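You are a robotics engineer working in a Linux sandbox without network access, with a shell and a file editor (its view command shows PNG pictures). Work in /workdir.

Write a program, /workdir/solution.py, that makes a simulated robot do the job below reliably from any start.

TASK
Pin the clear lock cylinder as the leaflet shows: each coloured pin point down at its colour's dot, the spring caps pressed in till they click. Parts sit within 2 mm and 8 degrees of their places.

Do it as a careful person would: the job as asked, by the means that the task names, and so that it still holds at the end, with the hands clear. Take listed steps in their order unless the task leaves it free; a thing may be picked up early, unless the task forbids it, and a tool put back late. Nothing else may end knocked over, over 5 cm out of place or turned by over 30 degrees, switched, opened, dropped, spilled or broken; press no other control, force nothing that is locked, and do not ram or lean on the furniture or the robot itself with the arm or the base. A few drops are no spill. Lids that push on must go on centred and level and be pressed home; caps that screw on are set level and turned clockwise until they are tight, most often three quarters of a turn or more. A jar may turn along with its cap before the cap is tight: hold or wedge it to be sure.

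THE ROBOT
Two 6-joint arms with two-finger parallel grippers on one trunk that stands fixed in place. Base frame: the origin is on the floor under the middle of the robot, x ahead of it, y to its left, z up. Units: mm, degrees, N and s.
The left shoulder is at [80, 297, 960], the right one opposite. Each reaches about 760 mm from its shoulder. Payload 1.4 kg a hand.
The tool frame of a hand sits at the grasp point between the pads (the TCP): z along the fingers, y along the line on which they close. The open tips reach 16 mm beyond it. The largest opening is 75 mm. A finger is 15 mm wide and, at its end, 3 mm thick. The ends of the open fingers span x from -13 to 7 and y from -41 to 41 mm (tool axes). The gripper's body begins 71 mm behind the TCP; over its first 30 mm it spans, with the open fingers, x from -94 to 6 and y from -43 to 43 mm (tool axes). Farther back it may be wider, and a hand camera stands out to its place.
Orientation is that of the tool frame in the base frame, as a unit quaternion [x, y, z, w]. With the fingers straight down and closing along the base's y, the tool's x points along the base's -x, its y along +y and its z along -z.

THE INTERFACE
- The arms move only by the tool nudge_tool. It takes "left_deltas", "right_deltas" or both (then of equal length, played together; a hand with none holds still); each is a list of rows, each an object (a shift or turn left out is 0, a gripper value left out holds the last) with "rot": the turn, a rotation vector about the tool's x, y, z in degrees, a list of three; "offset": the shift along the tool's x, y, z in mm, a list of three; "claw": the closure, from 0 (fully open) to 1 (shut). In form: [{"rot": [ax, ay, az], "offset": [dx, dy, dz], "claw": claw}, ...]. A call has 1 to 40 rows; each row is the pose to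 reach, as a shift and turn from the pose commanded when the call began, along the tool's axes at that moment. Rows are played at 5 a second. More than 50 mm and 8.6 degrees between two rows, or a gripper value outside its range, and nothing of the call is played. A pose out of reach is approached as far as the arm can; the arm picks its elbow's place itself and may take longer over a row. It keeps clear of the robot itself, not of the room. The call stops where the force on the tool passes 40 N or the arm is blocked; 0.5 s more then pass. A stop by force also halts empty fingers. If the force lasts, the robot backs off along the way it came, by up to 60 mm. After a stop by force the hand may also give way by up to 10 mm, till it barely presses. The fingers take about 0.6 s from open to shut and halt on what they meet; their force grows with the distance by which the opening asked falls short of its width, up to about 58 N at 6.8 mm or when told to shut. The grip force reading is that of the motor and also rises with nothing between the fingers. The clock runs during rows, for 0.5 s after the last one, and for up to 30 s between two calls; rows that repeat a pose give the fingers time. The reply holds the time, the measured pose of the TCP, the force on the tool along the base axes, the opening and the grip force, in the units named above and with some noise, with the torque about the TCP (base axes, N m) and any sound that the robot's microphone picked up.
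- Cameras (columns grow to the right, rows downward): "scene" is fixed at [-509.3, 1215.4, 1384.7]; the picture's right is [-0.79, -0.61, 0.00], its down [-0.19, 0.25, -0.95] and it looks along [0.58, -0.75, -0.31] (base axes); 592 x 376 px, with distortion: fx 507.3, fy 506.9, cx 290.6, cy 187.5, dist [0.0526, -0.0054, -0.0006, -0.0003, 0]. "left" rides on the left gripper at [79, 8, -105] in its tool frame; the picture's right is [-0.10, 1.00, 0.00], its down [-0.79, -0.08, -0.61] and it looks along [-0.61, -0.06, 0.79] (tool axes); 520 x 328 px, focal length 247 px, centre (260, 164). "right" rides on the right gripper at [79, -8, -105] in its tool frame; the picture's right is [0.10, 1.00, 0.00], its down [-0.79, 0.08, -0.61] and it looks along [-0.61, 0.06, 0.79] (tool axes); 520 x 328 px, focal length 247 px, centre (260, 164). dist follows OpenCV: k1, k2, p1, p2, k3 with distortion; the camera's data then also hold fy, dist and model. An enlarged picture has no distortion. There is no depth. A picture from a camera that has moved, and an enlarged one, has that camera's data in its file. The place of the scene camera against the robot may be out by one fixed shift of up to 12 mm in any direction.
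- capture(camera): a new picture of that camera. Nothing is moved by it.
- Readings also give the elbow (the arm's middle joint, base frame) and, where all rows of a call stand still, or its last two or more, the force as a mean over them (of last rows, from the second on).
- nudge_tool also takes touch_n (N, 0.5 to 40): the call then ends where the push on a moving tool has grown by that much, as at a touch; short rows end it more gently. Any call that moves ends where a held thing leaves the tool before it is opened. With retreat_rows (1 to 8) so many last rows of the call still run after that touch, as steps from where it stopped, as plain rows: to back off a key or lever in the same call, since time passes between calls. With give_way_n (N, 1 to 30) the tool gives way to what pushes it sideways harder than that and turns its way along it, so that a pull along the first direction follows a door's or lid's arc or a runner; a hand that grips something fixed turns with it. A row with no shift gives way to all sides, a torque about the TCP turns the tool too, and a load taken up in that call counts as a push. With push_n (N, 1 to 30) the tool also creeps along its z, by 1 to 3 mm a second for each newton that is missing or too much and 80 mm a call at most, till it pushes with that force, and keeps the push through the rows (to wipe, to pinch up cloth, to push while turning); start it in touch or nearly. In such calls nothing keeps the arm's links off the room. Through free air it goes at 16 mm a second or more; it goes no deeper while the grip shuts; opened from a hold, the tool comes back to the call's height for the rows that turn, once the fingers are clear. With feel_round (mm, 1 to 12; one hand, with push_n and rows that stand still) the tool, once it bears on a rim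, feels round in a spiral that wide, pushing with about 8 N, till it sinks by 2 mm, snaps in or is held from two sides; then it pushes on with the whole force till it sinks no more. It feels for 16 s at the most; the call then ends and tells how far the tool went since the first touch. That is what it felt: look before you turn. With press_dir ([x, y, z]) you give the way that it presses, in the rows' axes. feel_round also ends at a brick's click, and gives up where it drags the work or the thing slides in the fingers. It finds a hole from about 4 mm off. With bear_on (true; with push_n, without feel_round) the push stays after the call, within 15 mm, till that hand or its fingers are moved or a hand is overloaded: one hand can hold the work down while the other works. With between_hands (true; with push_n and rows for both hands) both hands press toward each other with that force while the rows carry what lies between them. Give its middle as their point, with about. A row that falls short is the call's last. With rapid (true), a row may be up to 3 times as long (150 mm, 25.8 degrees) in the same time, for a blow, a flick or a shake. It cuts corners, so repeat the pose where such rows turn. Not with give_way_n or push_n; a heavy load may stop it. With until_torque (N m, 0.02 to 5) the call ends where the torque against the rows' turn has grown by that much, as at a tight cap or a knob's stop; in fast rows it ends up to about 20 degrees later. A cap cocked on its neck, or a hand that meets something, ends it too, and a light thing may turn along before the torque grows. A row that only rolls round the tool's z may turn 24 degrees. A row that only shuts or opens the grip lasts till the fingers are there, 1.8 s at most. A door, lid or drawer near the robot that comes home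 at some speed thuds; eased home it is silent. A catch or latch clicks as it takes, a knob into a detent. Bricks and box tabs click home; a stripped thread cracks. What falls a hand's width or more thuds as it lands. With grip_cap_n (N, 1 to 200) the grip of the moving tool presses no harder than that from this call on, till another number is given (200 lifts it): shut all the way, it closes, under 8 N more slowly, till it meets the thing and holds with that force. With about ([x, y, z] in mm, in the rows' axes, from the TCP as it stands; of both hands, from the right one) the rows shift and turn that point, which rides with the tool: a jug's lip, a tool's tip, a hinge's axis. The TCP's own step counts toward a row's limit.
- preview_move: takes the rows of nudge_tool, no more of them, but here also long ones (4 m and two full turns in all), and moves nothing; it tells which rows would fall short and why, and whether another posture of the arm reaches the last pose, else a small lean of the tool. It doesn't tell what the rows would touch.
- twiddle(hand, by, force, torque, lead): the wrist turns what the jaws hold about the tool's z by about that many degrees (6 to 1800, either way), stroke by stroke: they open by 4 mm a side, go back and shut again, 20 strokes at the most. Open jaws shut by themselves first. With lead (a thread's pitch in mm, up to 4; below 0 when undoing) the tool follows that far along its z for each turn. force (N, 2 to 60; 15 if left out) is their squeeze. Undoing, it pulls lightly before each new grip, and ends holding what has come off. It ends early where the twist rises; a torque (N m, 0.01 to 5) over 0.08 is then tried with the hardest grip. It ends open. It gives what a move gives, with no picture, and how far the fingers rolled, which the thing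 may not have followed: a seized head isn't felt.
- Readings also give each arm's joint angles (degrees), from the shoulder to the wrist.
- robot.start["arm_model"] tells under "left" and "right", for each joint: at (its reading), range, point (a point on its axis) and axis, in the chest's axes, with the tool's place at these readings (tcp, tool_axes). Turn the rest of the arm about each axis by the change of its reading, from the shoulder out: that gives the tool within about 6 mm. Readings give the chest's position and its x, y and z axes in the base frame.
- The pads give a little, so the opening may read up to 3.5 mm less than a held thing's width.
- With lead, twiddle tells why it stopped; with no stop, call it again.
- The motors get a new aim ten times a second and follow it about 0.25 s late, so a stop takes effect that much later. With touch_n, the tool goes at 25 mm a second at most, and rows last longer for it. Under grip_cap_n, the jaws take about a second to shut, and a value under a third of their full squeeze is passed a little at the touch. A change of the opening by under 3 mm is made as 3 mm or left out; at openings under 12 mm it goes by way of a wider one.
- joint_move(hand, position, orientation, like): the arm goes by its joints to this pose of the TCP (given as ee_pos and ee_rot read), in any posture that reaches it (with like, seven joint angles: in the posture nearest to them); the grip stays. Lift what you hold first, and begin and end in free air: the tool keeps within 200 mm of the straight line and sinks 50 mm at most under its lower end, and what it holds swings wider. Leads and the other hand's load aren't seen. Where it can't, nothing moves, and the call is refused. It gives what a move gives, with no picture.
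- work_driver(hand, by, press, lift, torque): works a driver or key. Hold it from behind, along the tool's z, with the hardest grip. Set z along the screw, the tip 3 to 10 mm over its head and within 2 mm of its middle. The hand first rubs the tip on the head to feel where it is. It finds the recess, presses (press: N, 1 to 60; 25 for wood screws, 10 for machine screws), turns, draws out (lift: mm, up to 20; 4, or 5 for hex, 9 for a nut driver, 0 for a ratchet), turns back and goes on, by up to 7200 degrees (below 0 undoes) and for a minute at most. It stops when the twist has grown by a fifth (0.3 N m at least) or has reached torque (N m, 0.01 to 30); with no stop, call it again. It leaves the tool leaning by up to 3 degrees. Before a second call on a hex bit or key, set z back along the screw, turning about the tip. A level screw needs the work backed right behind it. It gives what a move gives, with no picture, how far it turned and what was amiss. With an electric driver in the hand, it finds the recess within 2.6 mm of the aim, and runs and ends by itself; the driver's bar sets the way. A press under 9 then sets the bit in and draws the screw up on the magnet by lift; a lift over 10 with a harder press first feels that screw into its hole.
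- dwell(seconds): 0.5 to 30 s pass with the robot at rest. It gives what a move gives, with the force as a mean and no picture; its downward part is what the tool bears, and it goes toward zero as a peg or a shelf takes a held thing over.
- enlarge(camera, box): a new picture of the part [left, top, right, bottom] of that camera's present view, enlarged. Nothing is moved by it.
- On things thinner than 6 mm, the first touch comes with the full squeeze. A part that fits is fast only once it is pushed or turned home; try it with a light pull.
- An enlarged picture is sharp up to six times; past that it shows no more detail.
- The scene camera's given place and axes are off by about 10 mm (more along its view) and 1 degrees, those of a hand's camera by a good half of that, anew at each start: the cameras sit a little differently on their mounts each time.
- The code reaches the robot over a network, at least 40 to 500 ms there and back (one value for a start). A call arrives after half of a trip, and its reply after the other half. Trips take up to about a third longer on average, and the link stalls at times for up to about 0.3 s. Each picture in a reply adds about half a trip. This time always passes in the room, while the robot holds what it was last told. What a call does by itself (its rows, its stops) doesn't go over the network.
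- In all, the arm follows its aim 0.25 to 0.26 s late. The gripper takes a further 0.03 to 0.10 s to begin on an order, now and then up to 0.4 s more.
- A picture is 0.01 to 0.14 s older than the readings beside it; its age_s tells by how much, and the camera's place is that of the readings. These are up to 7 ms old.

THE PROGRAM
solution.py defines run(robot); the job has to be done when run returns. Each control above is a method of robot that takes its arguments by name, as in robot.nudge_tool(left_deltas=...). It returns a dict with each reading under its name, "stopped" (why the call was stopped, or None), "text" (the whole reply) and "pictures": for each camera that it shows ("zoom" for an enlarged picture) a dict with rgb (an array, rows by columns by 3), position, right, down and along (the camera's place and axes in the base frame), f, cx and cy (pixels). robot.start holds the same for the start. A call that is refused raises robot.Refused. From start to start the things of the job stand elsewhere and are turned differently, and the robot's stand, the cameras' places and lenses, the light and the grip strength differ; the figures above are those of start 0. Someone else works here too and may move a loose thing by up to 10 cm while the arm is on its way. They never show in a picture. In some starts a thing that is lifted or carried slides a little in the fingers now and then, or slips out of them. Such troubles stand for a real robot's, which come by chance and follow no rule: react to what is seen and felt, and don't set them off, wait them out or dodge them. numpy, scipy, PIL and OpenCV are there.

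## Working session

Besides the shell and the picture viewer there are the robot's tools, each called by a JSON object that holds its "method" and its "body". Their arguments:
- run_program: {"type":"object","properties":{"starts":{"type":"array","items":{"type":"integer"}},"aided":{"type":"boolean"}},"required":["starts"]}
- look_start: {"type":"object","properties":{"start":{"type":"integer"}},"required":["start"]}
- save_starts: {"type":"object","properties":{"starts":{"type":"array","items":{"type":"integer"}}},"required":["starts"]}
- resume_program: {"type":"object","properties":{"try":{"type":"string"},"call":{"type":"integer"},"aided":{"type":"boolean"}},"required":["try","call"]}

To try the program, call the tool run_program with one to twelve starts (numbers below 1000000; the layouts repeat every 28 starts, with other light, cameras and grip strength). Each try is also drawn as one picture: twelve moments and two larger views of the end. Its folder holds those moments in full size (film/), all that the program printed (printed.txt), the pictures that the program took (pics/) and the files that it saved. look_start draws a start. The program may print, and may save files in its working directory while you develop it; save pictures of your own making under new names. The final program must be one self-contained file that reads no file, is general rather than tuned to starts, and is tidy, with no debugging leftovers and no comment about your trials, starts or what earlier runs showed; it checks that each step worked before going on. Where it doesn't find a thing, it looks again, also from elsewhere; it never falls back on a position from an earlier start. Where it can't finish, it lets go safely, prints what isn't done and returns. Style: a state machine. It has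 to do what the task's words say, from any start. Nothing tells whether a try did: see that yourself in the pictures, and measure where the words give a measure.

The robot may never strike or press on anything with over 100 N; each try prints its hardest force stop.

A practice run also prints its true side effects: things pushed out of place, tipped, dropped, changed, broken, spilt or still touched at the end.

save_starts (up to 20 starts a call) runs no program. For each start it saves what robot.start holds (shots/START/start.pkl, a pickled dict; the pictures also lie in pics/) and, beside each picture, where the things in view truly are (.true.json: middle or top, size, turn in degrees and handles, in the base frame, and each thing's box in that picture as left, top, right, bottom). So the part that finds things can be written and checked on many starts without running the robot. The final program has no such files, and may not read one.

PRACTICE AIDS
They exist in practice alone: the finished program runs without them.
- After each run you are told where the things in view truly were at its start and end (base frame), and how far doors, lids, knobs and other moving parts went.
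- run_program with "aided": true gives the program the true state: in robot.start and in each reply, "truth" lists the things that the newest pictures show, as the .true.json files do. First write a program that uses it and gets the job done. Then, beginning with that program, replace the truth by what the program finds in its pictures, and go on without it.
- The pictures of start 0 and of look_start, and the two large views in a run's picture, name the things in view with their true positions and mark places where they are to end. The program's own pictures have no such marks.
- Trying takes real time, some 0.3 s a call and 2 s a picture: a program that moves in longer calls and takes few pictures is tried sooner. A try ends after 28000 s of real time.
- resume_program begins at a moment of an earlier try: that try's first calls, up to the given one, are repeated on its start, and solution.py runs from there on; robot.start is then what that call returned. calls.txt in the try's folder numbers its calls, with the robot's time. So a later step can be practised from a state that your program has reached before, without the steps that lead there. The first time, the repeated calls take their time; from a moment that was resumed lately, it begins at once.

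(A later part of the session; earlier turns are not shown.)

```bash
cd /workdir; awk '{n=substr($1,2)+0} (n>=168 && n<400)' runs/048_start2025/out.txt | grep -v "  loc " | sed -E 's/ (cap|driver|red|green|blue|yellow|orange|purple)\([^)]*\)//g' | cut -c1-220 | head -60; cat src/e_parts.py
```

```text
# ---------------------------------------------------------------- the loose parts
# A part's frame lies at the end that goes in first; z runs to its other end. For core and key,
# y is the side that must be up.

PROFILES = {colour: [(0, 2.5), (4, 6), (length - .8, 6), (length, 5.2)]
            for colour, length in PIN_LENGTH.items()}
PROFILES.update(driver=[(0, 4.5), (1.5, 6), (18.5, 6), (20, 4.5)],
                cap=[(0, 5.1), (20, 5.1), (20.9, 6), (26, 6), (26, 8), (36, 8), (37, 7)],
                core=[(0, 22), (2.5, 24.7), (128, 24.7), (128, 28), (146, 28)])
CAP_SHANK = 26
COIL_R, COIL_PITCH, COILS, WIRE_R = 4.7, 3.23, 6, .55
STOWED = dict(key=(KEY_X, -82, 44.8), core=(CRADLE_X, -131, 40.2))
SEATED = dict(key=(LOCK_X, 98.4, 58.8), core=(LOCK_X, 104.2, 58.8))
TRAVEL = dict(core=128, key=140)            # from the first touch to the seat
NOSE = dict(core=(0, 0, 0), key=(0, -10, 0))
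BUTT = dict(core=(0, 17, 146), key=(0, -4.7, 199.5))
SHEAR_Z, CAP_HOME_Z = 83, 104.1
KEYWAY = (3.6, -18.3, 8.3)                  # half width, floor and roof
KEY_HALF, KEY_SHOULDER, KEY_LENGTH = 3, 140, 199.5
BOW, BOW_R = np.array([0, -4.7, 172.5]), 27
KEY_LINES = [((-17.4, 6), (-17.4, 140)), ((6.8, 122), (6.8, 140)), ((12.3, 140), (12.3, 151)),
             ((-21.7, 140), (12.3, 140)), ((-17.4, 6), (-13, 0)), ((-13, 0), (-7.4, 0)),
             ((-7.4, 0), (-1.4, 6))]
ALONG_BORE = turn([90, 0, 0])


def round_edges(profile, eye):
    """The rims and flanks of a turned part that an eye sees."""
    edges = Edges()
    corners = np.array([(profile[0][0], 0), *profile, (profile[-1][0], 0)], float)
    normals = unit(np.diff(corners, axis=0))[:, ::-1] * (-1, 1)
    facing = np.arctan2(eye[1], eye[0])

    def outward(a):
        return np.stack([np.cos(facing + a), np.sin(facing + a), 0 * a], -1)

    for k, (z, radius) in enumerate(corners[1:-1]):
        out = outward(np.linspace(0, 2 * np.pi, int(14 + 1.5 * radius), endpoint=False))
        edges.add(z * EZ + radius * out, np.cross(EZ, out),
                  [up * EZ + side * out for up, side in normals[k:k + 2]])
    for (z, radius), (end, next_radius) in zip(profile, profile[1:]):
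        if radius == next_radius and norm(eye[:2]) > radius:
            for out in outward(np.arccos(radius / norm(eye[:2])) * np.array([-1, 1])):
                edges.line(z * EZ + radius * out, end * EZ + radius * out,
                           int(min(end - z, 20 + (end - z) / 2) / 1.5), [eye])
    return unhidden(edges.facing(eye), profile, eye)


def unhidden(rows, profile, eye):
    """Those edges that a turned body doesn't hide from the eye."""
    heights, radii = np.transpose(profile)
    ahead = rows[:, :1] + unit(eye - rows[:, :1]) * radii.max() * np.linspace(.1, 5, 30)[:, None]
    return rows[~(norm(ahead[..., :2]) < np.interp(ahead[..., 2], heights, radii, 0, 0) - .15).any(1)]


def cap_edges(eye):
    """The brass plug, and the near side of its spring, which is wound left-handed."""
    edges, plug = Edges(), PROFILES['cap'][1:]
    turns = np.linspace(0, COILS, 14 * COILS)[:, None]
    out = np.cos(2 * np.pi * turns) * EX - np.sin(2 * np.pi * turns) * EY
    wire = COIL_R * out + (WIRE_R + COIL_PITCH * turns) * EZ
    along = COIL_PITCH * EZ - 2 * np.pi * COIL_R * np.cross(EZ, out)
    near = out @ unit(eye * (1, 1, 0)) > -.3
    for side in (-WIRE_R, WIRE_R):
        edges.add((wire + side * unit(np.cross(along, eye - wire)))[near], along[near], [eye])
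    return np.vstack([round_edges(plug, eye), unhidden(edges.facing(eye), plug, eye)])


def core_edges(eye):
    edges, (half, floor, roof) = Edges(), KEYWAY
    slot = [(-half, floor, 146), (half, floor, 146), (half, roof, 146), (-half, roof, 146)]
    for a, b, count in zip(slot, slot[1:] + slot, (5, 20, 5, 20)):
        edges.line(a, b, count, [EZ])
    for side in (-1, 1):
        edges.line((1.5 * side, 28, 132), (1.5 * side, 28, 144), 12, [EY])
    return np.vstack([round_edges(PROFILES['core'], eye), edges.facing(eye)])


def key_edges(eye):
    """The key's outline, but for its cuts, which differ from lock to lock."""
    edges, side = Edges(), np.sign(eye[0]) * EX
    for a, b in KEY_LINES:
        count = 4 + int(norm(np.subtract(a, b)) / 4)
        edges.line(KEY_HALF * side + (0, *a), KEY_HALF * side + (0, *b), count, [side])
    edges.circle(KEY_HALF * side + BOW + 13 * EZ, 7, side, 20)
    a = np.radians(np.arange(-135, 136, 6))[:, None]
    out = np.cos(a) * EZ + np.sin(a) * EY
    for face in (side, -side):
        edges.add(KEY_HALF * face + BOW + BOW_R * out, np.cross(EX, out), [face, out])
    for (a, b), out in zip(KEY_LINES[1:3] + KEY_LINES[5:], (EY, EY, -EZ, EY - EZ)):
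        edges.line((0, *a) - KEY_HALF * side, (0, *b) - KEY_HALF * side, 6, [out])
    return edges.facing(eye)


class Part:
    """A part and its pose: in the kit's frame while loose, the tool's while held, then the lock's."""

    def __init__(self, kind, frame):
        self.kind, self.frame = kind, frame
        self.small = kind not in ('core', 'key')
        self.length = KEY_LENGTH if kind == 'key' else PROFILES[kind][-1][0]

    @classmethod
    def at(cls, kind, middle, axis):
        part = cls(kind, pose(turn([0, 0, heading(axis) + 90]) @ turn([angle(axis, EZ), 0, 0]), middle))
        part.frame = shifted(part.frame, -part.length / 2 * part.axis)
        return part

    @property
    def axis(self):
        return self.frame[:3, 2]

    @property
    def tip(self):
        return self.frame[:3, 3]

    @property
    def middle(self):
        return self.tip + self.length / 2 * self.axis

    def moved(self, frame):
        return Part(self.kind, frame @ self.frame)

    def reversed(self):
        return Part.at(self.kind, self.middle, -self.axis)

    def edges(self, eye):
        special = dict(core=core_edges, key=key_edges, cap=cap_edges).get(self.kind)
        return special(eye) if special else round_edges(PROFILES[self.kind], eye)

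    def rods(self):
        if self.kind == 'key':
            return ([(apply(self.frame, BOW), self.frame[:3, 0], KEY_HALF, BOW_R)]
                    + [(apply(self.frame, (0, y, 75)), self.axis, 75, 4) for y in (-13, -5, 3)])
        profile = PROFILES[self.kind]
        return [(self.tip + (z + end) / 2 * self.axis, self.axis, (end - z) / 2, max(radius, other))
                for (z, radius), (end, other) in zip(profile, profile[1:]) if end > z]

    def balls(self):
        """Balls that roughly fill the part, in its own frame."""
        if self.kind == 'key':
            return np.array([(0, y, z, 4) for y in (-13, 3) for z in range(4, 200, 12)]
                            + [(0, -28, BOW[2], 4)])
        profile = np.array(PROFILES[self.kind])
        return np.array([(0, 0, z, np.interp(z, *profile.T))
                         for z in np.linspace(profile[1, 1], self.length - profile[-2, 1], 5)])

    def fit(self, views, spread, about=None, hidden=screened):
        """The part moved to match the views, and the share of its edges that were found.

        spread is the covariance of its shift and turn in its own axes, about a point of it.
        """
        pivot = pose(at=self.length / 2 * EZ if about is None else about)
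        if self.small:
            spread = block_diag(spread[:5, :5], 25**2)

        def stepped(x):
            return self.frame @ pivot @ twist([*x[:5], 0] if self.small else x) @ inv(pivot)

        def spun(spin):
            def tried(x):
                return stepped(x) @ pose(turn(self.small * (spin + x[5]) * EZ))

            def outline(eye, x, view):
                rows = self.edges(eye)
                return rows[~hidden(apply(tried(x), rows[:, 0]), view.eye)]

            x, _, share = fit_edges(views, outline, lambda x, view: inv(view.camera) @ tried(x), spread, slack=.9)
            return Part(self.kind, stepped(x)), share

        return max(map(spun, range(0, 360, 72 if self.kind == 'cap' else 360)), key=lambda fit: fit[1])


def rods_of(parts):
    return [rod for part in parts for rod in part.rods()]


def in_chamber(kind, k):
    """A pin or cap as it sits in a chamber once the key is in."""
    z = SHEAR_Z - PIN_LENGTH.get(kind, 0) if kind != 'cap' else CAP_HOME_Z
    return Part(kind, pose(at=(LOCK_X, CHAMBERS[k], z)))


def squared(held):
    """A part, given in the tool's frame, as the shutting pads centre it and turn it square."""
    if not held.small:
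        return held
    pinched = held.tip + np.clip((9 * EZ - held.tip) @ held.axis, 0, held.length) * held.axis
    axis = unit(held.axis * (1, 0, 1))
    if abs(held.axis[1]) > .9:
        pinched, axis = held.middle, np.sign(held.axis[1]) * EY
    return Part(held.kind, pose(swing(held.axis, axis), pinched * (1, 0, 1)) @ shifted(held.frame, -pinched))awk: fatal: cannot open file `runs/048_start2025/out.txt' for reading: No such file or directory
```

```bash
cd /workdir; ls; ls src my ex; wc -l src/*.py; ls sur | head -50; ls runs | tail -30
```

```text
__pycache__
ex
my
pics
runs
shots
solution.py
src
start0
sur
ex:
body.py
cal.py
cases
e1.py
e2.py
e3.py
e4.py
e5.py
e6.py
e7.py
e8.py
full.py
h.py
r.py
s1.py
watchcap.py
x.py

my:
G.pkl
G4.pkl
T.pkl
T3.pkl
T4.pkl
a.png
b.png
b.sh
ba.py
ba2.py
ba3.py
ba4.py
ba5.py
ba6.py
body.pkl
c.png
cand
cand.py
capR.pkl
capfit.py
capfit2.py
capfit3.py
capfit4.py
coll.py
core.py
core2.py
cs.py
dh.py
drv.py
e1.py
e2.py
e3.py
ed.py
fc.py
ff.py
final.py
final_042.py
final_047.py
fr.pkl
fr.py
fs.py
fw.py
insp.pkl
jf.py
keep1008
kf.py
l19.py
lag2.py
lagt.py
lib.py
links.py
m.py
m_left_0.png
m_left_18.png
m_left_27.png
m_left_9.png
m_right_0.png
m_right_18.png
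m_right_27.png
m_right_9.png
m_scene_0.png
m_scene_18.png
m_scene_27.png
m_scene_9.png
mem.py
mock.py
mont.py
near.py
o.sh
o1.txt
o2.txt
pe.py
pe0.txt
pe1.txt
pp.py
reach.py
reach2.py
replan.py
rl.py
rough.py
s.sh
slid.py
slips.py
src_030
src_033
src_036b
src_040
src_041
src_044
src_047
st.py
t.py
t1.py
t2.py
t3.py
t4.py
t5.py
tab.py
tf.py
ti.py
tp.py
when.py
why.py
why2.py

src:
a_base.py
b_edges.py
c_room.py
d_arm.py
dev.py
e_parts.py
f_find.py
g_plan.py
h_job.py
kin0.py
x0.py
x1.py
z_run.py
   202 src/a_base.py
   356 src/b_edges.py
   120 src/c_room.py
   410 src/d_arm.py
   135 src/dev.py
   192 src/e_parts.py
   424 src/f_find.py
   317 src/g_plan.py
   573 src/h_job.py
    31 src/kin0.py
    40 src/x0.py
    82 src/x1.py
     3 src/z_run.py
  2885 total
c0.pkl
c1.pkl
c10.pkl
c11.pkl
c12.pkl
c13.pkl
c14.pkl
c15.pkl
c16.pkl
c17.pkl
c18.pkl
c19.pkl
c2.pkl
c20.pkl
c21.pkl
c22.pkl
c23.pkl
c24.pkl
c25.pkl
c26.pkl
c27.pkl
c3.pkl
c4.pkl
c5.pkl
c6.pkl
c7.pkl
c8.pkl
c9.pkl
f0.pkl
f1.pkl
f10.pkl
f11.pkl
f12.pkl
f13.pkl
f14.pkl
f15.pkl
f16.pkl
f17.pkl
f18.pkl
f19.pkl
f2.pkl
f20.pkl
f21.pkl
f22.pkl
f23.pkl
f24.pkl
f25.pkl
f26.pkl
f27.pkl
f3.pkl
044_start1039
044_start1046
045_start1008
045_start1020
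045_start1029
046_start1008
047_start2016
047_start2017
047_start2026
047_start2029
047_start2031
047_start2033
047_start2035
047_start2036
047_start2038
047_start2039
047_start2040
047_start2042
048_start2018
048_start2019
048_start2020
048_start2021
048_start2022
048_start2023
048_start2024
048_start2025
048_start2026
048_start2027
048_start2034
048_start2044
```

```bash
cd /workdir; cat src/f_find.py
```

```text
# ---------------------------------------------------------------- finding the parts

TINTS = dict(red=(1, .38, .35), yellow=(1, .87, .3), green=(.48, 1, .57), orange=(1, .63, .33),
             blue=(.35, .54, 1), purple=(.79, .48, 1), driver=(1, .93, .86), cap=(1, .78, .35))
CRISP = 10000
SIGHTS = dict(core=((120, 100), (10, 80)), key=((170, 90), (40, 90)))     # close-ups: where, how wide


def complex_of(pixels):
    return np.ascontiguousarray(pixels, np.float32).view(np.complex64)[..., 0]


def pixels_of(numbers):
    return np.ascontiguousarray(numbers, np.complex64)[..., None].view(np.float32)


def grain(view):
    """How the edges run in a picture, as doubled angles; near CRISP in size where one stands out."""
    image = np.sqrt(view.smooth())
    field = ((cv2.Sobel(image, -1, 1, 0) + 1j * cv2.Sobel(image, -1, 0, 1))**2).sum(2)
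    field = pixels_of(field / (np.abs(field) + 4 + .2 * cv2.blur(np.abs(field), (9, 9))))
    return (CRISP * (cv2.blur(field, (45, 45)) - cv2.GaussianBlur(field, (0, 0), .8))).astype(np.int16)


@functools.cache
def stencil(kind):
    """A turned part's outline: points and steps (along it, to its side, toward the eye), and
    for each the end that must face the eye for it to show."""
    profile, rows = PROFILES[kind], []
    if kind == 'cap':
        rows += [(z, side, 2, 0, 2, 0, 0) for z in range(1, 20, 2) for side in (-3, 0, 3)]
        rows += [(31.5, side, 7, 5, 0, 0, 0) for side in (-3.5, 0, 3.5)]
        profile = profile[2:]
    for (z, radius), (end, other) in zip(profile, profile[1:]):
        count = min(int((end - z) / 3), 12)
        rows += [(z + s * (end - z), side * (radius + s * (other - radius)), 0,
                  (end - z) / count, side * (other - radius) / count, 0, 0)
                 for s in (np.arange(count) + .5) / max(count, 1) for side in (-1, 1)]
    rims = dict(driver=[(.8, 5.5, -1), (19.2, 5.5, 1)], cap=[(20, 5.5, -9), (36.2, 7.8, 1)],
                core=[(1, 24, -1), (128, 28, 0), (146, 28, 1)])
    for z, radius, end in rims.get(kind, [(1.5, 4, -1), (profile[-1][0] - .4, 5.8, 1)]):
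        count = 12 if radius < 10 else 24
        for a in (np.arange(count) + .5) * 2 * np.pi / count:
            out = radius * np.array([np.cos(a), np.sin(a)])
            rows.append((z, *out, 0, *(out[::-1] * (-1, 1) * 2 * np.pi / count), end * (a > np.pi)))
    rows = np.array(rows, np.float32)
    rows[:, 0] -= profile[-1][0] / 2
    return rows[:, :3].T, rows[:, 3:6].T, rows[:, 6]


def out_of_sight(points, eye):
    return screened(points, eye, [RACK_BLOCK])


def in_sight(view, points, margin=8, hidden=out_of_sight):
    seen = view.shows(view.project(points), margin)
    seen[seen] = ~hidden(points[seen], view.eye)
    return seen


def likeness(views, grains, kind, middles, axes):
    """For each pose of a part, how well its outline matches the views that show it (about 0 to 1)."""
    if len(middles) > 2000:
        return np.concatenate([likeness(views, grains, kind, middles[k:k + 2000], axes[k:k + 2000])
                               for k in range(0, len(middles), 2000)])
    points, steps, ends = stencil(kind)
    total, count = np.zeros(len(middles)), np.full(len(middles), .7)
    for view, field in zip(views, grains):
        seen = in_sight(view, middles)
        middle, axis = middles[seen], axes[seen]
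        side = unit(np.cross(axis, view.eye - middle))
        centre = complex_of(view.project(middle))[:, None]
        spans = np.stack([axis, side, np.cross(side, axis)], 1)
        depths = ((spans @ view.camera[:3, 2]) * view.scale(middle)[:, None] / view.f).astype(np.float32)
        spans = (complex_of(view.project(middle[:, None] + spans)) - centre) * (1 + depths)
        at = spans @ points / (1 + depths @ points)
        along = spans @ steps - at * (depths @ steps)
        facing = np.sign(((view.eye - middle) * axis).sum(1))[:, None]
        along *= (ends == 0) | (ends == facing)
        length = np.abs(along) + 1e-6
        found = complex_of(sample(field, pixels_of(centre + at))) / CRISP
        total[seen] += ((found * along.conj()**2).real / length).sum(1) / length.sum(1)
        count[seen] += 1
    return total / count * (1.2 if kind == 'cap' else 1)


def terrain(points):
    """The height of what a small part would rest on under each point."""
    height = ground(points).astype(float)
    for local, boxes in ((points, [*HOLDER_BLOCKS, RACK_BLOCK]), (Lock.from_kit(points), [PLINTH])):
        for box in boxes:
            height[((local[..., :2] > box[:2]) & (local[..., :2] < box[3:5])).all(-1)] = box[5]
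    return height


def resting(kind, spots, yaws, slopes):
    """Middles and axes of a part that lies at the spots, sloping more or less over any step."""
    part = Part(kind, pose())
    along, radii = part.balls()[:, 2] - part.length / 2, part.balls()[:, 3]
    flat = np.stack([np.cos(yaws), np.sin(yaws), 0 * yaws], -1)
    under = terrain(spots[:, None] + 1.2 * along[:, None] * flat[:, None])
    rise = (under[:, -1] - under[:, 0]) * slopes + radii[-1] - radii[0]
    axes = unit(flat + rise[:, None] / (along[-1] - along[0] + 5) * EZ)
    return np.c_[spots[:, :2], (under + radii - along * axes[:, 2:]).max(1)], axes


def sunk(kind, middles, axes):
    """How far each pose would have the part stuck in the bench or a fixture, or an end afloat."""
    part, upright = Part(kind, pose()), np.abs(axes[:, 2]) > .98
    balls = np.tile(part.balls()[[[0, 1], [3, 4]]], (len(middles), 1, 1, 1))
    balls[..., :3] = middles[:, None, None] + (balls[..., 2:3] - part.length / 2) * axes[:, None, None]
    room = np.sort(clearance(balls, far=8))
    afloat = np.where(upright, room[:, 0], room[:, 1] - 6 * np.abs(axes[:, 2]))
    in_holder = upright & (norm(middles[:, None, :2] - HOLDERS).min(1) < 2)
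    return (np.maximum(-room[:, 0] - 1.2, 0) + np.maximum(afloat - 1.5, 0) / 2) * ~in_holder


def peaks(points, scores, apart, count):
    """Indices of the best points that keep a distance from each other."""
    order, found = np.argsort(-scores)[:20000], []
    while len(order) and len(found) < count:
        found.append(order[0])
        order = order[norm(points[order] - points[order[0]]) > apart]
    return np.array(found, int)


def climb(score, middles, axes, shift, tilt, rng, draws):
    """Improves each pose by ever finer random steps; returns the poses and their scores."""
    rows = np.arange(len(middles))
    for width in .65**np.arange(6):
        steps = width * rng.normal(size=(2, len(rows), draws, 3))
        steps[:, :, 0] = 0
        moved, tilted = middles[:, None] + shift * steps[0], unit(axes[:, None] + tilt * steps[1])
        scores = score(moved.reshape(-1, 3), tilted.reshape(-1, 3)).reshape(-1, draws)
        best = scores.argmax(1)
        middles, axes = moved[rows, best], tilted[rows, best]
    return middles, axes, scores.max(1)


def busy_spots(views, grains, spots):
    """Those of the spots round which the views show edges that run in several directions."""
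    total, count = np.zeros(len(spots)), np.full(len(spots), .3)
    for view, field in zip(views, grains):
        field = field / np.float32(CRISP)
        mixed = cv2.blur(norm(field), (35, 35)) - norm(cv2.blur(field, (35, 35)))
        seen = in_sight(view, spots)
        total[seen] += sample(mixed, view.project(spots[seen]))
        count[seen] += 1
    return spots[total / count > .045]


def white_of(view):
    """The colour that the grey mat has in a view."""
    pixels = view.project(np.mgrid[-150:130:12, -290:330:12, MAT_Z:MAT_Z + 1].reshape(3, -1).T)
    mat = sample(view.rgb, pixels)[view.shows(pixels)] + 1.
    mat = mat / mat.max(1, keepdims=True)
    mat = mat[mat.min(1) > .75]
    return np.median(mat, 0) if len(mat) > 5 else np.ones(3)


def tints(views, clouds, hidden=out_of_sight):
    """The colour of each cloud of points, brightness aside; glare counts for little."""
    total = np.full((len(clouds), 3), 1e-6)
    for view in views:
        rgb = sample(view.rgb, view.project(clouds)) + 1.
        weight = np.interp(rgb.max(2), (15, 60, 240, 254), (.03, 1, 1, .03))
        weight *= in_sight(view, clouds.reshape(-1, 3), 2, hidden).reshape(weight.shape)
        rgb /= white_of(view)
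        total += (rgb * (weight / rgb.max(2))[..., None]).sum(1)
    return total / total.max(1, keepdims=True)


def discord(views, kind, middles, axes, hidden=out_of_sight):
    """How far the colour that the views show at each pose is from the kind's own."""
    cloud = np.random.default_rng(0).uniform(-2.5, 2.5, (20, 3))
    below_top = np.linspace(6, 13 if kind in PIN_LENGTH else 7, len(cloud))[:, None]
    seen = 1 - tints(views, middles[:, None] + (PROFILES[kind][-1][0] / 2 - below_top) * axes.reshape(-1, 1, 3)
                     + cloud, hidden)
    wanted = 1 - np.array(TINTS[kind])
    depth = np.clip(seen @ wanted / (wanted @ wanted), *((0, 2.5) if kind == 'driver' else (.5, 1.4)))
    return norm(seen - depth[:, None] * wanted)


class Search:
    """Looks for loose parts in a set of views."""

    def __init__(self, views):
        self.views, self.rng = views, np.random.default_rng(0)
        self.fine = [grain(view) for view in views]
        self.coarse = [cv2.GaussianBlur(field, (0, 0), 1.8) for field in self.fine]

    def score(self, kind, middles, axes):
        unlikely = 0
        if kind != 'core':
            perched = (terrain(middles) > MAT_Z) & (axes[:, 2] < .98)
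            unlikely = .05 * sunk(kind, middles, axes) + .07 * perched
        return likeness(self.views, self.fine, kind, middles, axes) - unlikely

    def lying(self, kind, spots, turns, count):
        """The most promising ways for a part to lie at the spots."""
        grains = [cv2.GaussianBlur(field, (0, 0), 5) for field in self.fine] if kind == 'core' else self.coarse
        tried = []
        for some in np.array_split(spots, 1 + len(spots) * turns // 20000):
            yaws = (np.arange(turns) + self.rng.random((len(some), 1))) * 2 * np.pi / turns
            poses = resting(kind, np.repeat(some, turns, 0), yaws.ravel(), self.rng.uniform(.3, 1.6, yaws.size))
            scores = likeness(self.views, grains, kind, *poses)
            tried.append([values[np.argsort(-scores)[:4000]] for values in (*poses, scores)])
        middles, axes, scores = map(np.concatenate, zip(*tried))
        best = peaks(middles + 6 * axes, scores, 6, count)
        return middles[best], axes[best]

    def refine(self, kind, middles, axes, shift, tilt):
        """The best few of many rough poses, made exact, as (score, part)."""
        score = functools.partial(self.score, kind)
        for draws, kept in ((30, 20), (150, 12)):
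            middles, axes, scores = climb(score, middles, axes, shift, tilt, self.rng, draws)
            if kind != 'core':
                scores -= 1.2 * np.maximum(discord(self.views, kind, middles, axes) - .06, 0)
            best = peaks(middles + 6 * axes, scores, 4, kept)
            middles, axes, scores = middles[best], axes[best], scores[best]
        return [(value, Part.at(kind, middle, axis)) for value, middle, axis in zip(scores, middles, axes)]

    def small(self, kinds, spots):
        """Candidates for pins and caps at the spots, as (score, part)."""
        spots, found, lying = busy_spots(self.views, self.fine, spots), [], {}
        for kind in kinds if len(spots) else []:
            length = PROFILES[kind][-1][0]
            shape = kind if kind == 'cap' else 'driver' if length < 24 else 'orange'
            if shape not in lying:
                lying[shape] = self.lying(shape, spots, *((18, 250) if kind == 'cap' else (9, 60)))
            middles, axes = lying[shape]
            if kind in PIN_LENGTH:
                middles, axes = np.tile(middles, (2, 1)), np.vstack([axes, -axes])
            found += self.refine(kind, middles, axes, 2, np.array([.15, .15, .25]))
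            middles = np.c_[spots[:, :2], ground(spots) + length / 2]
            axes = np.tile(-EZ if kind == 'cap' else EZ, (len(spots), 1))
            best = peaks(middles, likeness(self.views, self.coarse, kind, middles, axes), 8, 30)
            found += self.refine(kind, middles[best], axes[best], np.array([1, 1, 0]), 0)
            middles = np.array([(x, y, MAT_Z + length / 2) for x, y in HOLDERS])
            found += self.refine(kind, middles, np.tile(EZ, (len(middles), 1)), 0, 0)
        return [self.vetted(score, part) for score, part in found if score > .19]

    def vetted(self, score, part):
        """A candidate fitted edge by edge; the share of its edges that are found counts toward its score."""
        views = [view for view in self.views if in_sight(view, part.middle[None])[0]]
        part, share = refit(part, views, 1)
        return score / 2 + .3 * share * len(views) / (len(views) + .4) + .03 * (part.axis[2] > .98), part

    def stowed(self):
        """Candidates for the key in its stand, the core in its cradle and caps in their rack."""
        parts = [Part(kind, pose(ALONG_BORE, at)) for kind, at in STOWED.items()]
        parts += [Part('cap', pose(at=(x, y, RACK_Z - CAP_SHANK))) for x, y in RACK]
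        fits = [part.fit(self.views, np.diag([.5, .5, .5, 1, 1, 1])**2) for part in parts]
        return [(share - .25, part) for part, share in fits]

    def core(self, spots):
        """Candidates for the core, each rolled so that its mark lies where the views show red."""
        middles, axes = self.lying('core', spots, 48, 100)
        middles, axes = np.vstack([middles, middles - 18 * axes]), np.tile(axes, (2, 1))
        rolls = np.array([pose(turn(roll * EZ)) for roll in range(-100, 101, 2)])
        stripe, found = np.array([(0, 28, z, 0) for z in range(133, 144)], float), []
        for score, core in self.refine('core', middles, axes, 3, .07)[:4]:
            for _ in range(2):
                seen = tints(self.views, carried(core.frame @ rolls, stripe)[..., :3])
                redness = seen[:, 0] - seen[:, 1] + .5 * seen[:, 2]
                redness -= cv2.blur(redness, (1, 15)).ravel()
                core = Part('core', core.frame @ rolls[redness.argmax()])
                core, share = core.fit(self.views, np.diag([1.5, 1.5, 1.5, 2, 2, 4])**2)
            found.append(((score + share + redness.max()) / 3.2, core))
        return found

    def candidates(self, kinds, middle, reach):
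        """Candidates for parts of these kinds within reach of a place."""
        fine, coarse = (spots[norm((spots - middle)[:, :2]) < reach] for spots in map(bench_spots, (3, 6)))
        found = self.stowed() + self.small([kind for kind in kinds if kind in TINTS], fine)
        return found + self.core(coarse[coarse[:, 1] < -40]) if 'core' in kinds else found


def bench_spots(step):
    spots = np.mgrid[BENCH_FRONT - 30:245:step, -550:505:step, 18:19].reshape(3, -1).T.astype(float)
    return spots[Leaflet.distance(spots) > 0]


def find_leaflet(views):
    """The leaflet's frame, by its pale face standing out from the bench at its foot and sides; or None."""
    up, half = np.cross(EY, Leaflet.FACE), Leaflet.HALF_WIDTH * EY
    rims = np.array([np.linspace(-.9 * half, .9 * half, 8)]
                    + [np.linspace(end + 15 * up, end + 120 * up, 8) for end in (half, -half)])
    inward = 8 * np.array([up, -EY, EY])[:, None]
    frames = [twist([x, y, 0, 0, 0, yaw])
              for x, y, yaw in itertools.product(range(150, 290, 8), range(-200, 240, 8), range(-20, 21, 2))]
    points = np.array([apply(frame, [rims + inward, rims - inward]) for frame in frames])
    total, count = 0, 2
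    for view in views:
        image, pixels = view.smooth(), view.project(points)
        pale, seen = sample(image.min(2) / (image.max(2) + 1), pixels), view.shows(pixels).all(1)
        total, count = total + ((pale[:, 0] - pale[:, 1]) * seen).sum(-1), count + seen.sum(-1)
    best = (total / count).sum(1).argmax()
    foot, *sides = total[best] / count[best]
    return frames[best] if min(foot, sum(sides)) > .3 else None


def sights_of(part):
    """The close-ups that a part is measured in, as (point, span)."""
    return [(part.tip + z * part.axis, span)
            for z, span in SIGHTS.get(part.kind, [(part.length / 2, part.length + 20)])]


def refit(part, views, shift, hidden=screened):
    """Fits a part that may be off by shift mm, keeping it on what it stands or lies on."""
    def fit(guess, *doubt):
        return guess.fit(views, np.diag(doubt)**2, hidden=hidden)

    if not part.small:
        return fit(part, shift, shift / 2, shift, .5, 1, 2)
    if abs(part.axis[2]) > .98:
        return fit(part, shift, shift, .2, .3, .3, .1)
    leaning = fit(part, shift, .7, shift, 3, 3 * shift, .1)
    if abs(part.axis[2]) > .45 or np.ptp(terrain(apply(part.frame, part.balls()[:, :3]))):
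        return leaning
    middles, axes = resting(part.kind, part.middle[None], np.radians([heading(part.axis)]), 1)
    flat = fit(Part.at(part.kind, middles[0], axes[0]), shift, .2, shift, .7, 3 * shift, .1)
    return flat if flat[1] > leaning[1] - .08 else leaning


def best_fit(part, fit, guesses, good):
    """What fit(guess, shift) makes of a part's pose or, where that is clearly better, of other guesses."""
    def merit(result):
        found, share = result
        return share - min(.002 * (angle(found.axis, part.axis) + norm(found.middle - part.middle)), .05)

    usual = fit(part, 1.5)
    if usual[1] > good:
        return usual
    results = [fit(guess, 2.5) for guess in guesses]
    for kept in (5, 3, 2):
        results += [fit(found, 1.5) for found, _ in sorted(results, key=merit)[-kept:]]
    best = max(results, key=merit)
    return best if merit(best) > merit(usual) + .04 else usual


def confirm(part, views, rods):
    """The part as close-ups show it near the place where it is thought to be, or None."""
    def hidden(points, eye):
        return screened(points, eye) | behind_rods(points, eye, rods)

    def fit(guess, shift):
        ways = [guess] + [guess.reversed()] * (part.kind in PIN_LENGTH)
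        return max((refit(way, views, shift, hidden) for way in ways), key=lambda result: result[1])

    middle, yaws = pose(at=part.middle), (-12, 12) if part.small and abs(part.axis[2]) < .98 else ()
    steps = [(*turn(a * EZ) @ (far, 0, 0), 0, 0, yaw)
             for far, yaw in [(4, 0), (8, 0), *[(4, yaw) for yaw in yaws]] for a in range(0, 360, 60)]
    found, share = best_fit(part, fit, [part.moved(middle @ twist(step) @ inv(middle)) for step in steps], .72)
    off_colour = part.kind in PIN_LENGTH and discord(views, part.kind, found.middle[None], found.axis) > .25
    return found if share > .5 and not off_colour else None


def fit_in_hand(held, tool, views):
    """A held part's pose in the tool's frame, or None; it may have slid and turned between the pads."""
    def fit(guess, shift):
        rock = shift if held.kind == 'key' else 1
        axes, doubt = np.kron(np.eye(2), guess.frame[:3, :3]), np.diag([shift, .6, shift, rock, 4, rock])
        found, share = guess.moved(tool).fit(views, axes.T @ doubt**2 @ axes, apply(inv(guess.frame), 9 * EZ))
        return found.moved(inv(tool)), share

    pads = pose(at=9 * EZ)
    slips = [(x, 0, z, 0, tilt, 0) for tilt in (0, -6, 6, -12, 12, -20, 20, -30, 30, -42, 42)
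             for x, z in ((-2, -1.5), (2, 1.5))] + [(x, 0, .7 * x, 0, 0, 0) for x in (-10, -6, 6, 10)]
    guesses = [held.moved(pads @ twist(slip) @ inv(pads)) for slip in slips]
    if held.kind == 'key':
        # Once off its shoulder, the key is pinched across its round bow.
        bow = pose(at=-apply(held.frame, BOW))
        guesses += [held.moved(twist(slip) @ bow)
                    for slip in np.random.default_rng(0).normal((4, 0, 17, 0, 0, 0), (3, 0, 4, 3, 5, 3), (40, 6))]
    found, share = best_fit(held, fit, guesses, .78 if held.small else .62)
    # One picture tells little of a small part's distance from the camera.
    sight = unit(9 * EZ - apply(inv(tool), views[0].eye))
    farther = (apply(found.frame @ inv(held.frame), 9 * EZ) - 9 * EZ) @ sight
    return found.moved(pose(at=-.7 * held.small * farther * sight)) if share > .4 else None


def seen_in_lock(part, views):
    """Whether the views show a pin or cap in its place, through the clear housing."""
    def plated(points, eye):
        x0, y0, _, x1, y1, top = TOWER
        plates = (x0, y0, top - 2, x1, y1, top), (x0, y0, 0, x1, y0 + 2, top), (x0, y1 - 2, 0, x1, y1, top)
        return behind(Lock.from_kit(points), Lock.from_kit(eye), plates)

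    def but_top(points, eye):
        return plated(points, eye) | (points[:, 2] < points[:, 2].max() - 2.5)

    found, share = part.moved(Lock.frame).fit(views, np.diag([.3, .3, .8, .3, .3, 1])**2, hidden=but_top)
    if part.kind not in PIN_LENGTH:
        return share > .55 and discord(views, part.kind, found.middle[None], found.axis, plated)[0] < .22
    patch = found.tip + found.length * EZ + np.random.default_rng(0).uniform(-1, 1, (30, 3)) * (3, 1, 0)
    on, beside = (np.log(tints(views, np.array([patch - far * EY, patch + far * EY]), plated)) for far in (2, 9))
    hue = np.log(TINTS[part.kind]) - np.log(TINTS[part.kind]).mean()
    # An empty chamber shows the core's brass, so a warm colour has to stand out more.
    return share > .3 and (on - beside).mean(0) @ hue > (.25 if hue.argmax() == 0 else .13) * hue @ hue


def dot_colours(views):
    """The colours of the dots in the chambers' order, and by how much that beats the next best."""
    disc = np.random.default_rng(0).uniform(-2.3, 2.3, (20, 3)) * (1, 1, 0)
    seen = unit(1 - tints(views, Lock.to_kit([(DOT_X, y, DOT_Z) for y in CHAMBERS])[:, None] + disc))
    ranked = sorted((sum(norm(dot - unit(1 - np.array(TINTS[colour]))) for dot, colour in zip(seen, order)),
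                     order) for order in itertools.permutations(PIN_LENGTH))
    return ranked[0][1], ranked[1][0] - ranked[0][0]


def overlap(a, b):
    ours, theirs = (carried(part.frame, part.balls()) for part in (a, b))
    return (norm(ours[:, None, :3] - theirs[:, :3]) < .65 * (ours[:, 3:] + theirs[:, 3])).any()


def select(candidates, wanted, known, least):
    """The best candidates that fill the wanted numbers of each kind without overlapping."""
    wanted, chosen = collections.Counter(wanted), []
    for score, part in sorted(candidates, key=lambda entry: -entry[0] - .06 * (entry[1].kind == 'cap')):
        if score > least and wanted[part.kind] and not any(overlap(part, other) for other in known + chosen):
            wanted[part.kind] -= 1
            chosen.append(part)
    return chosen
```

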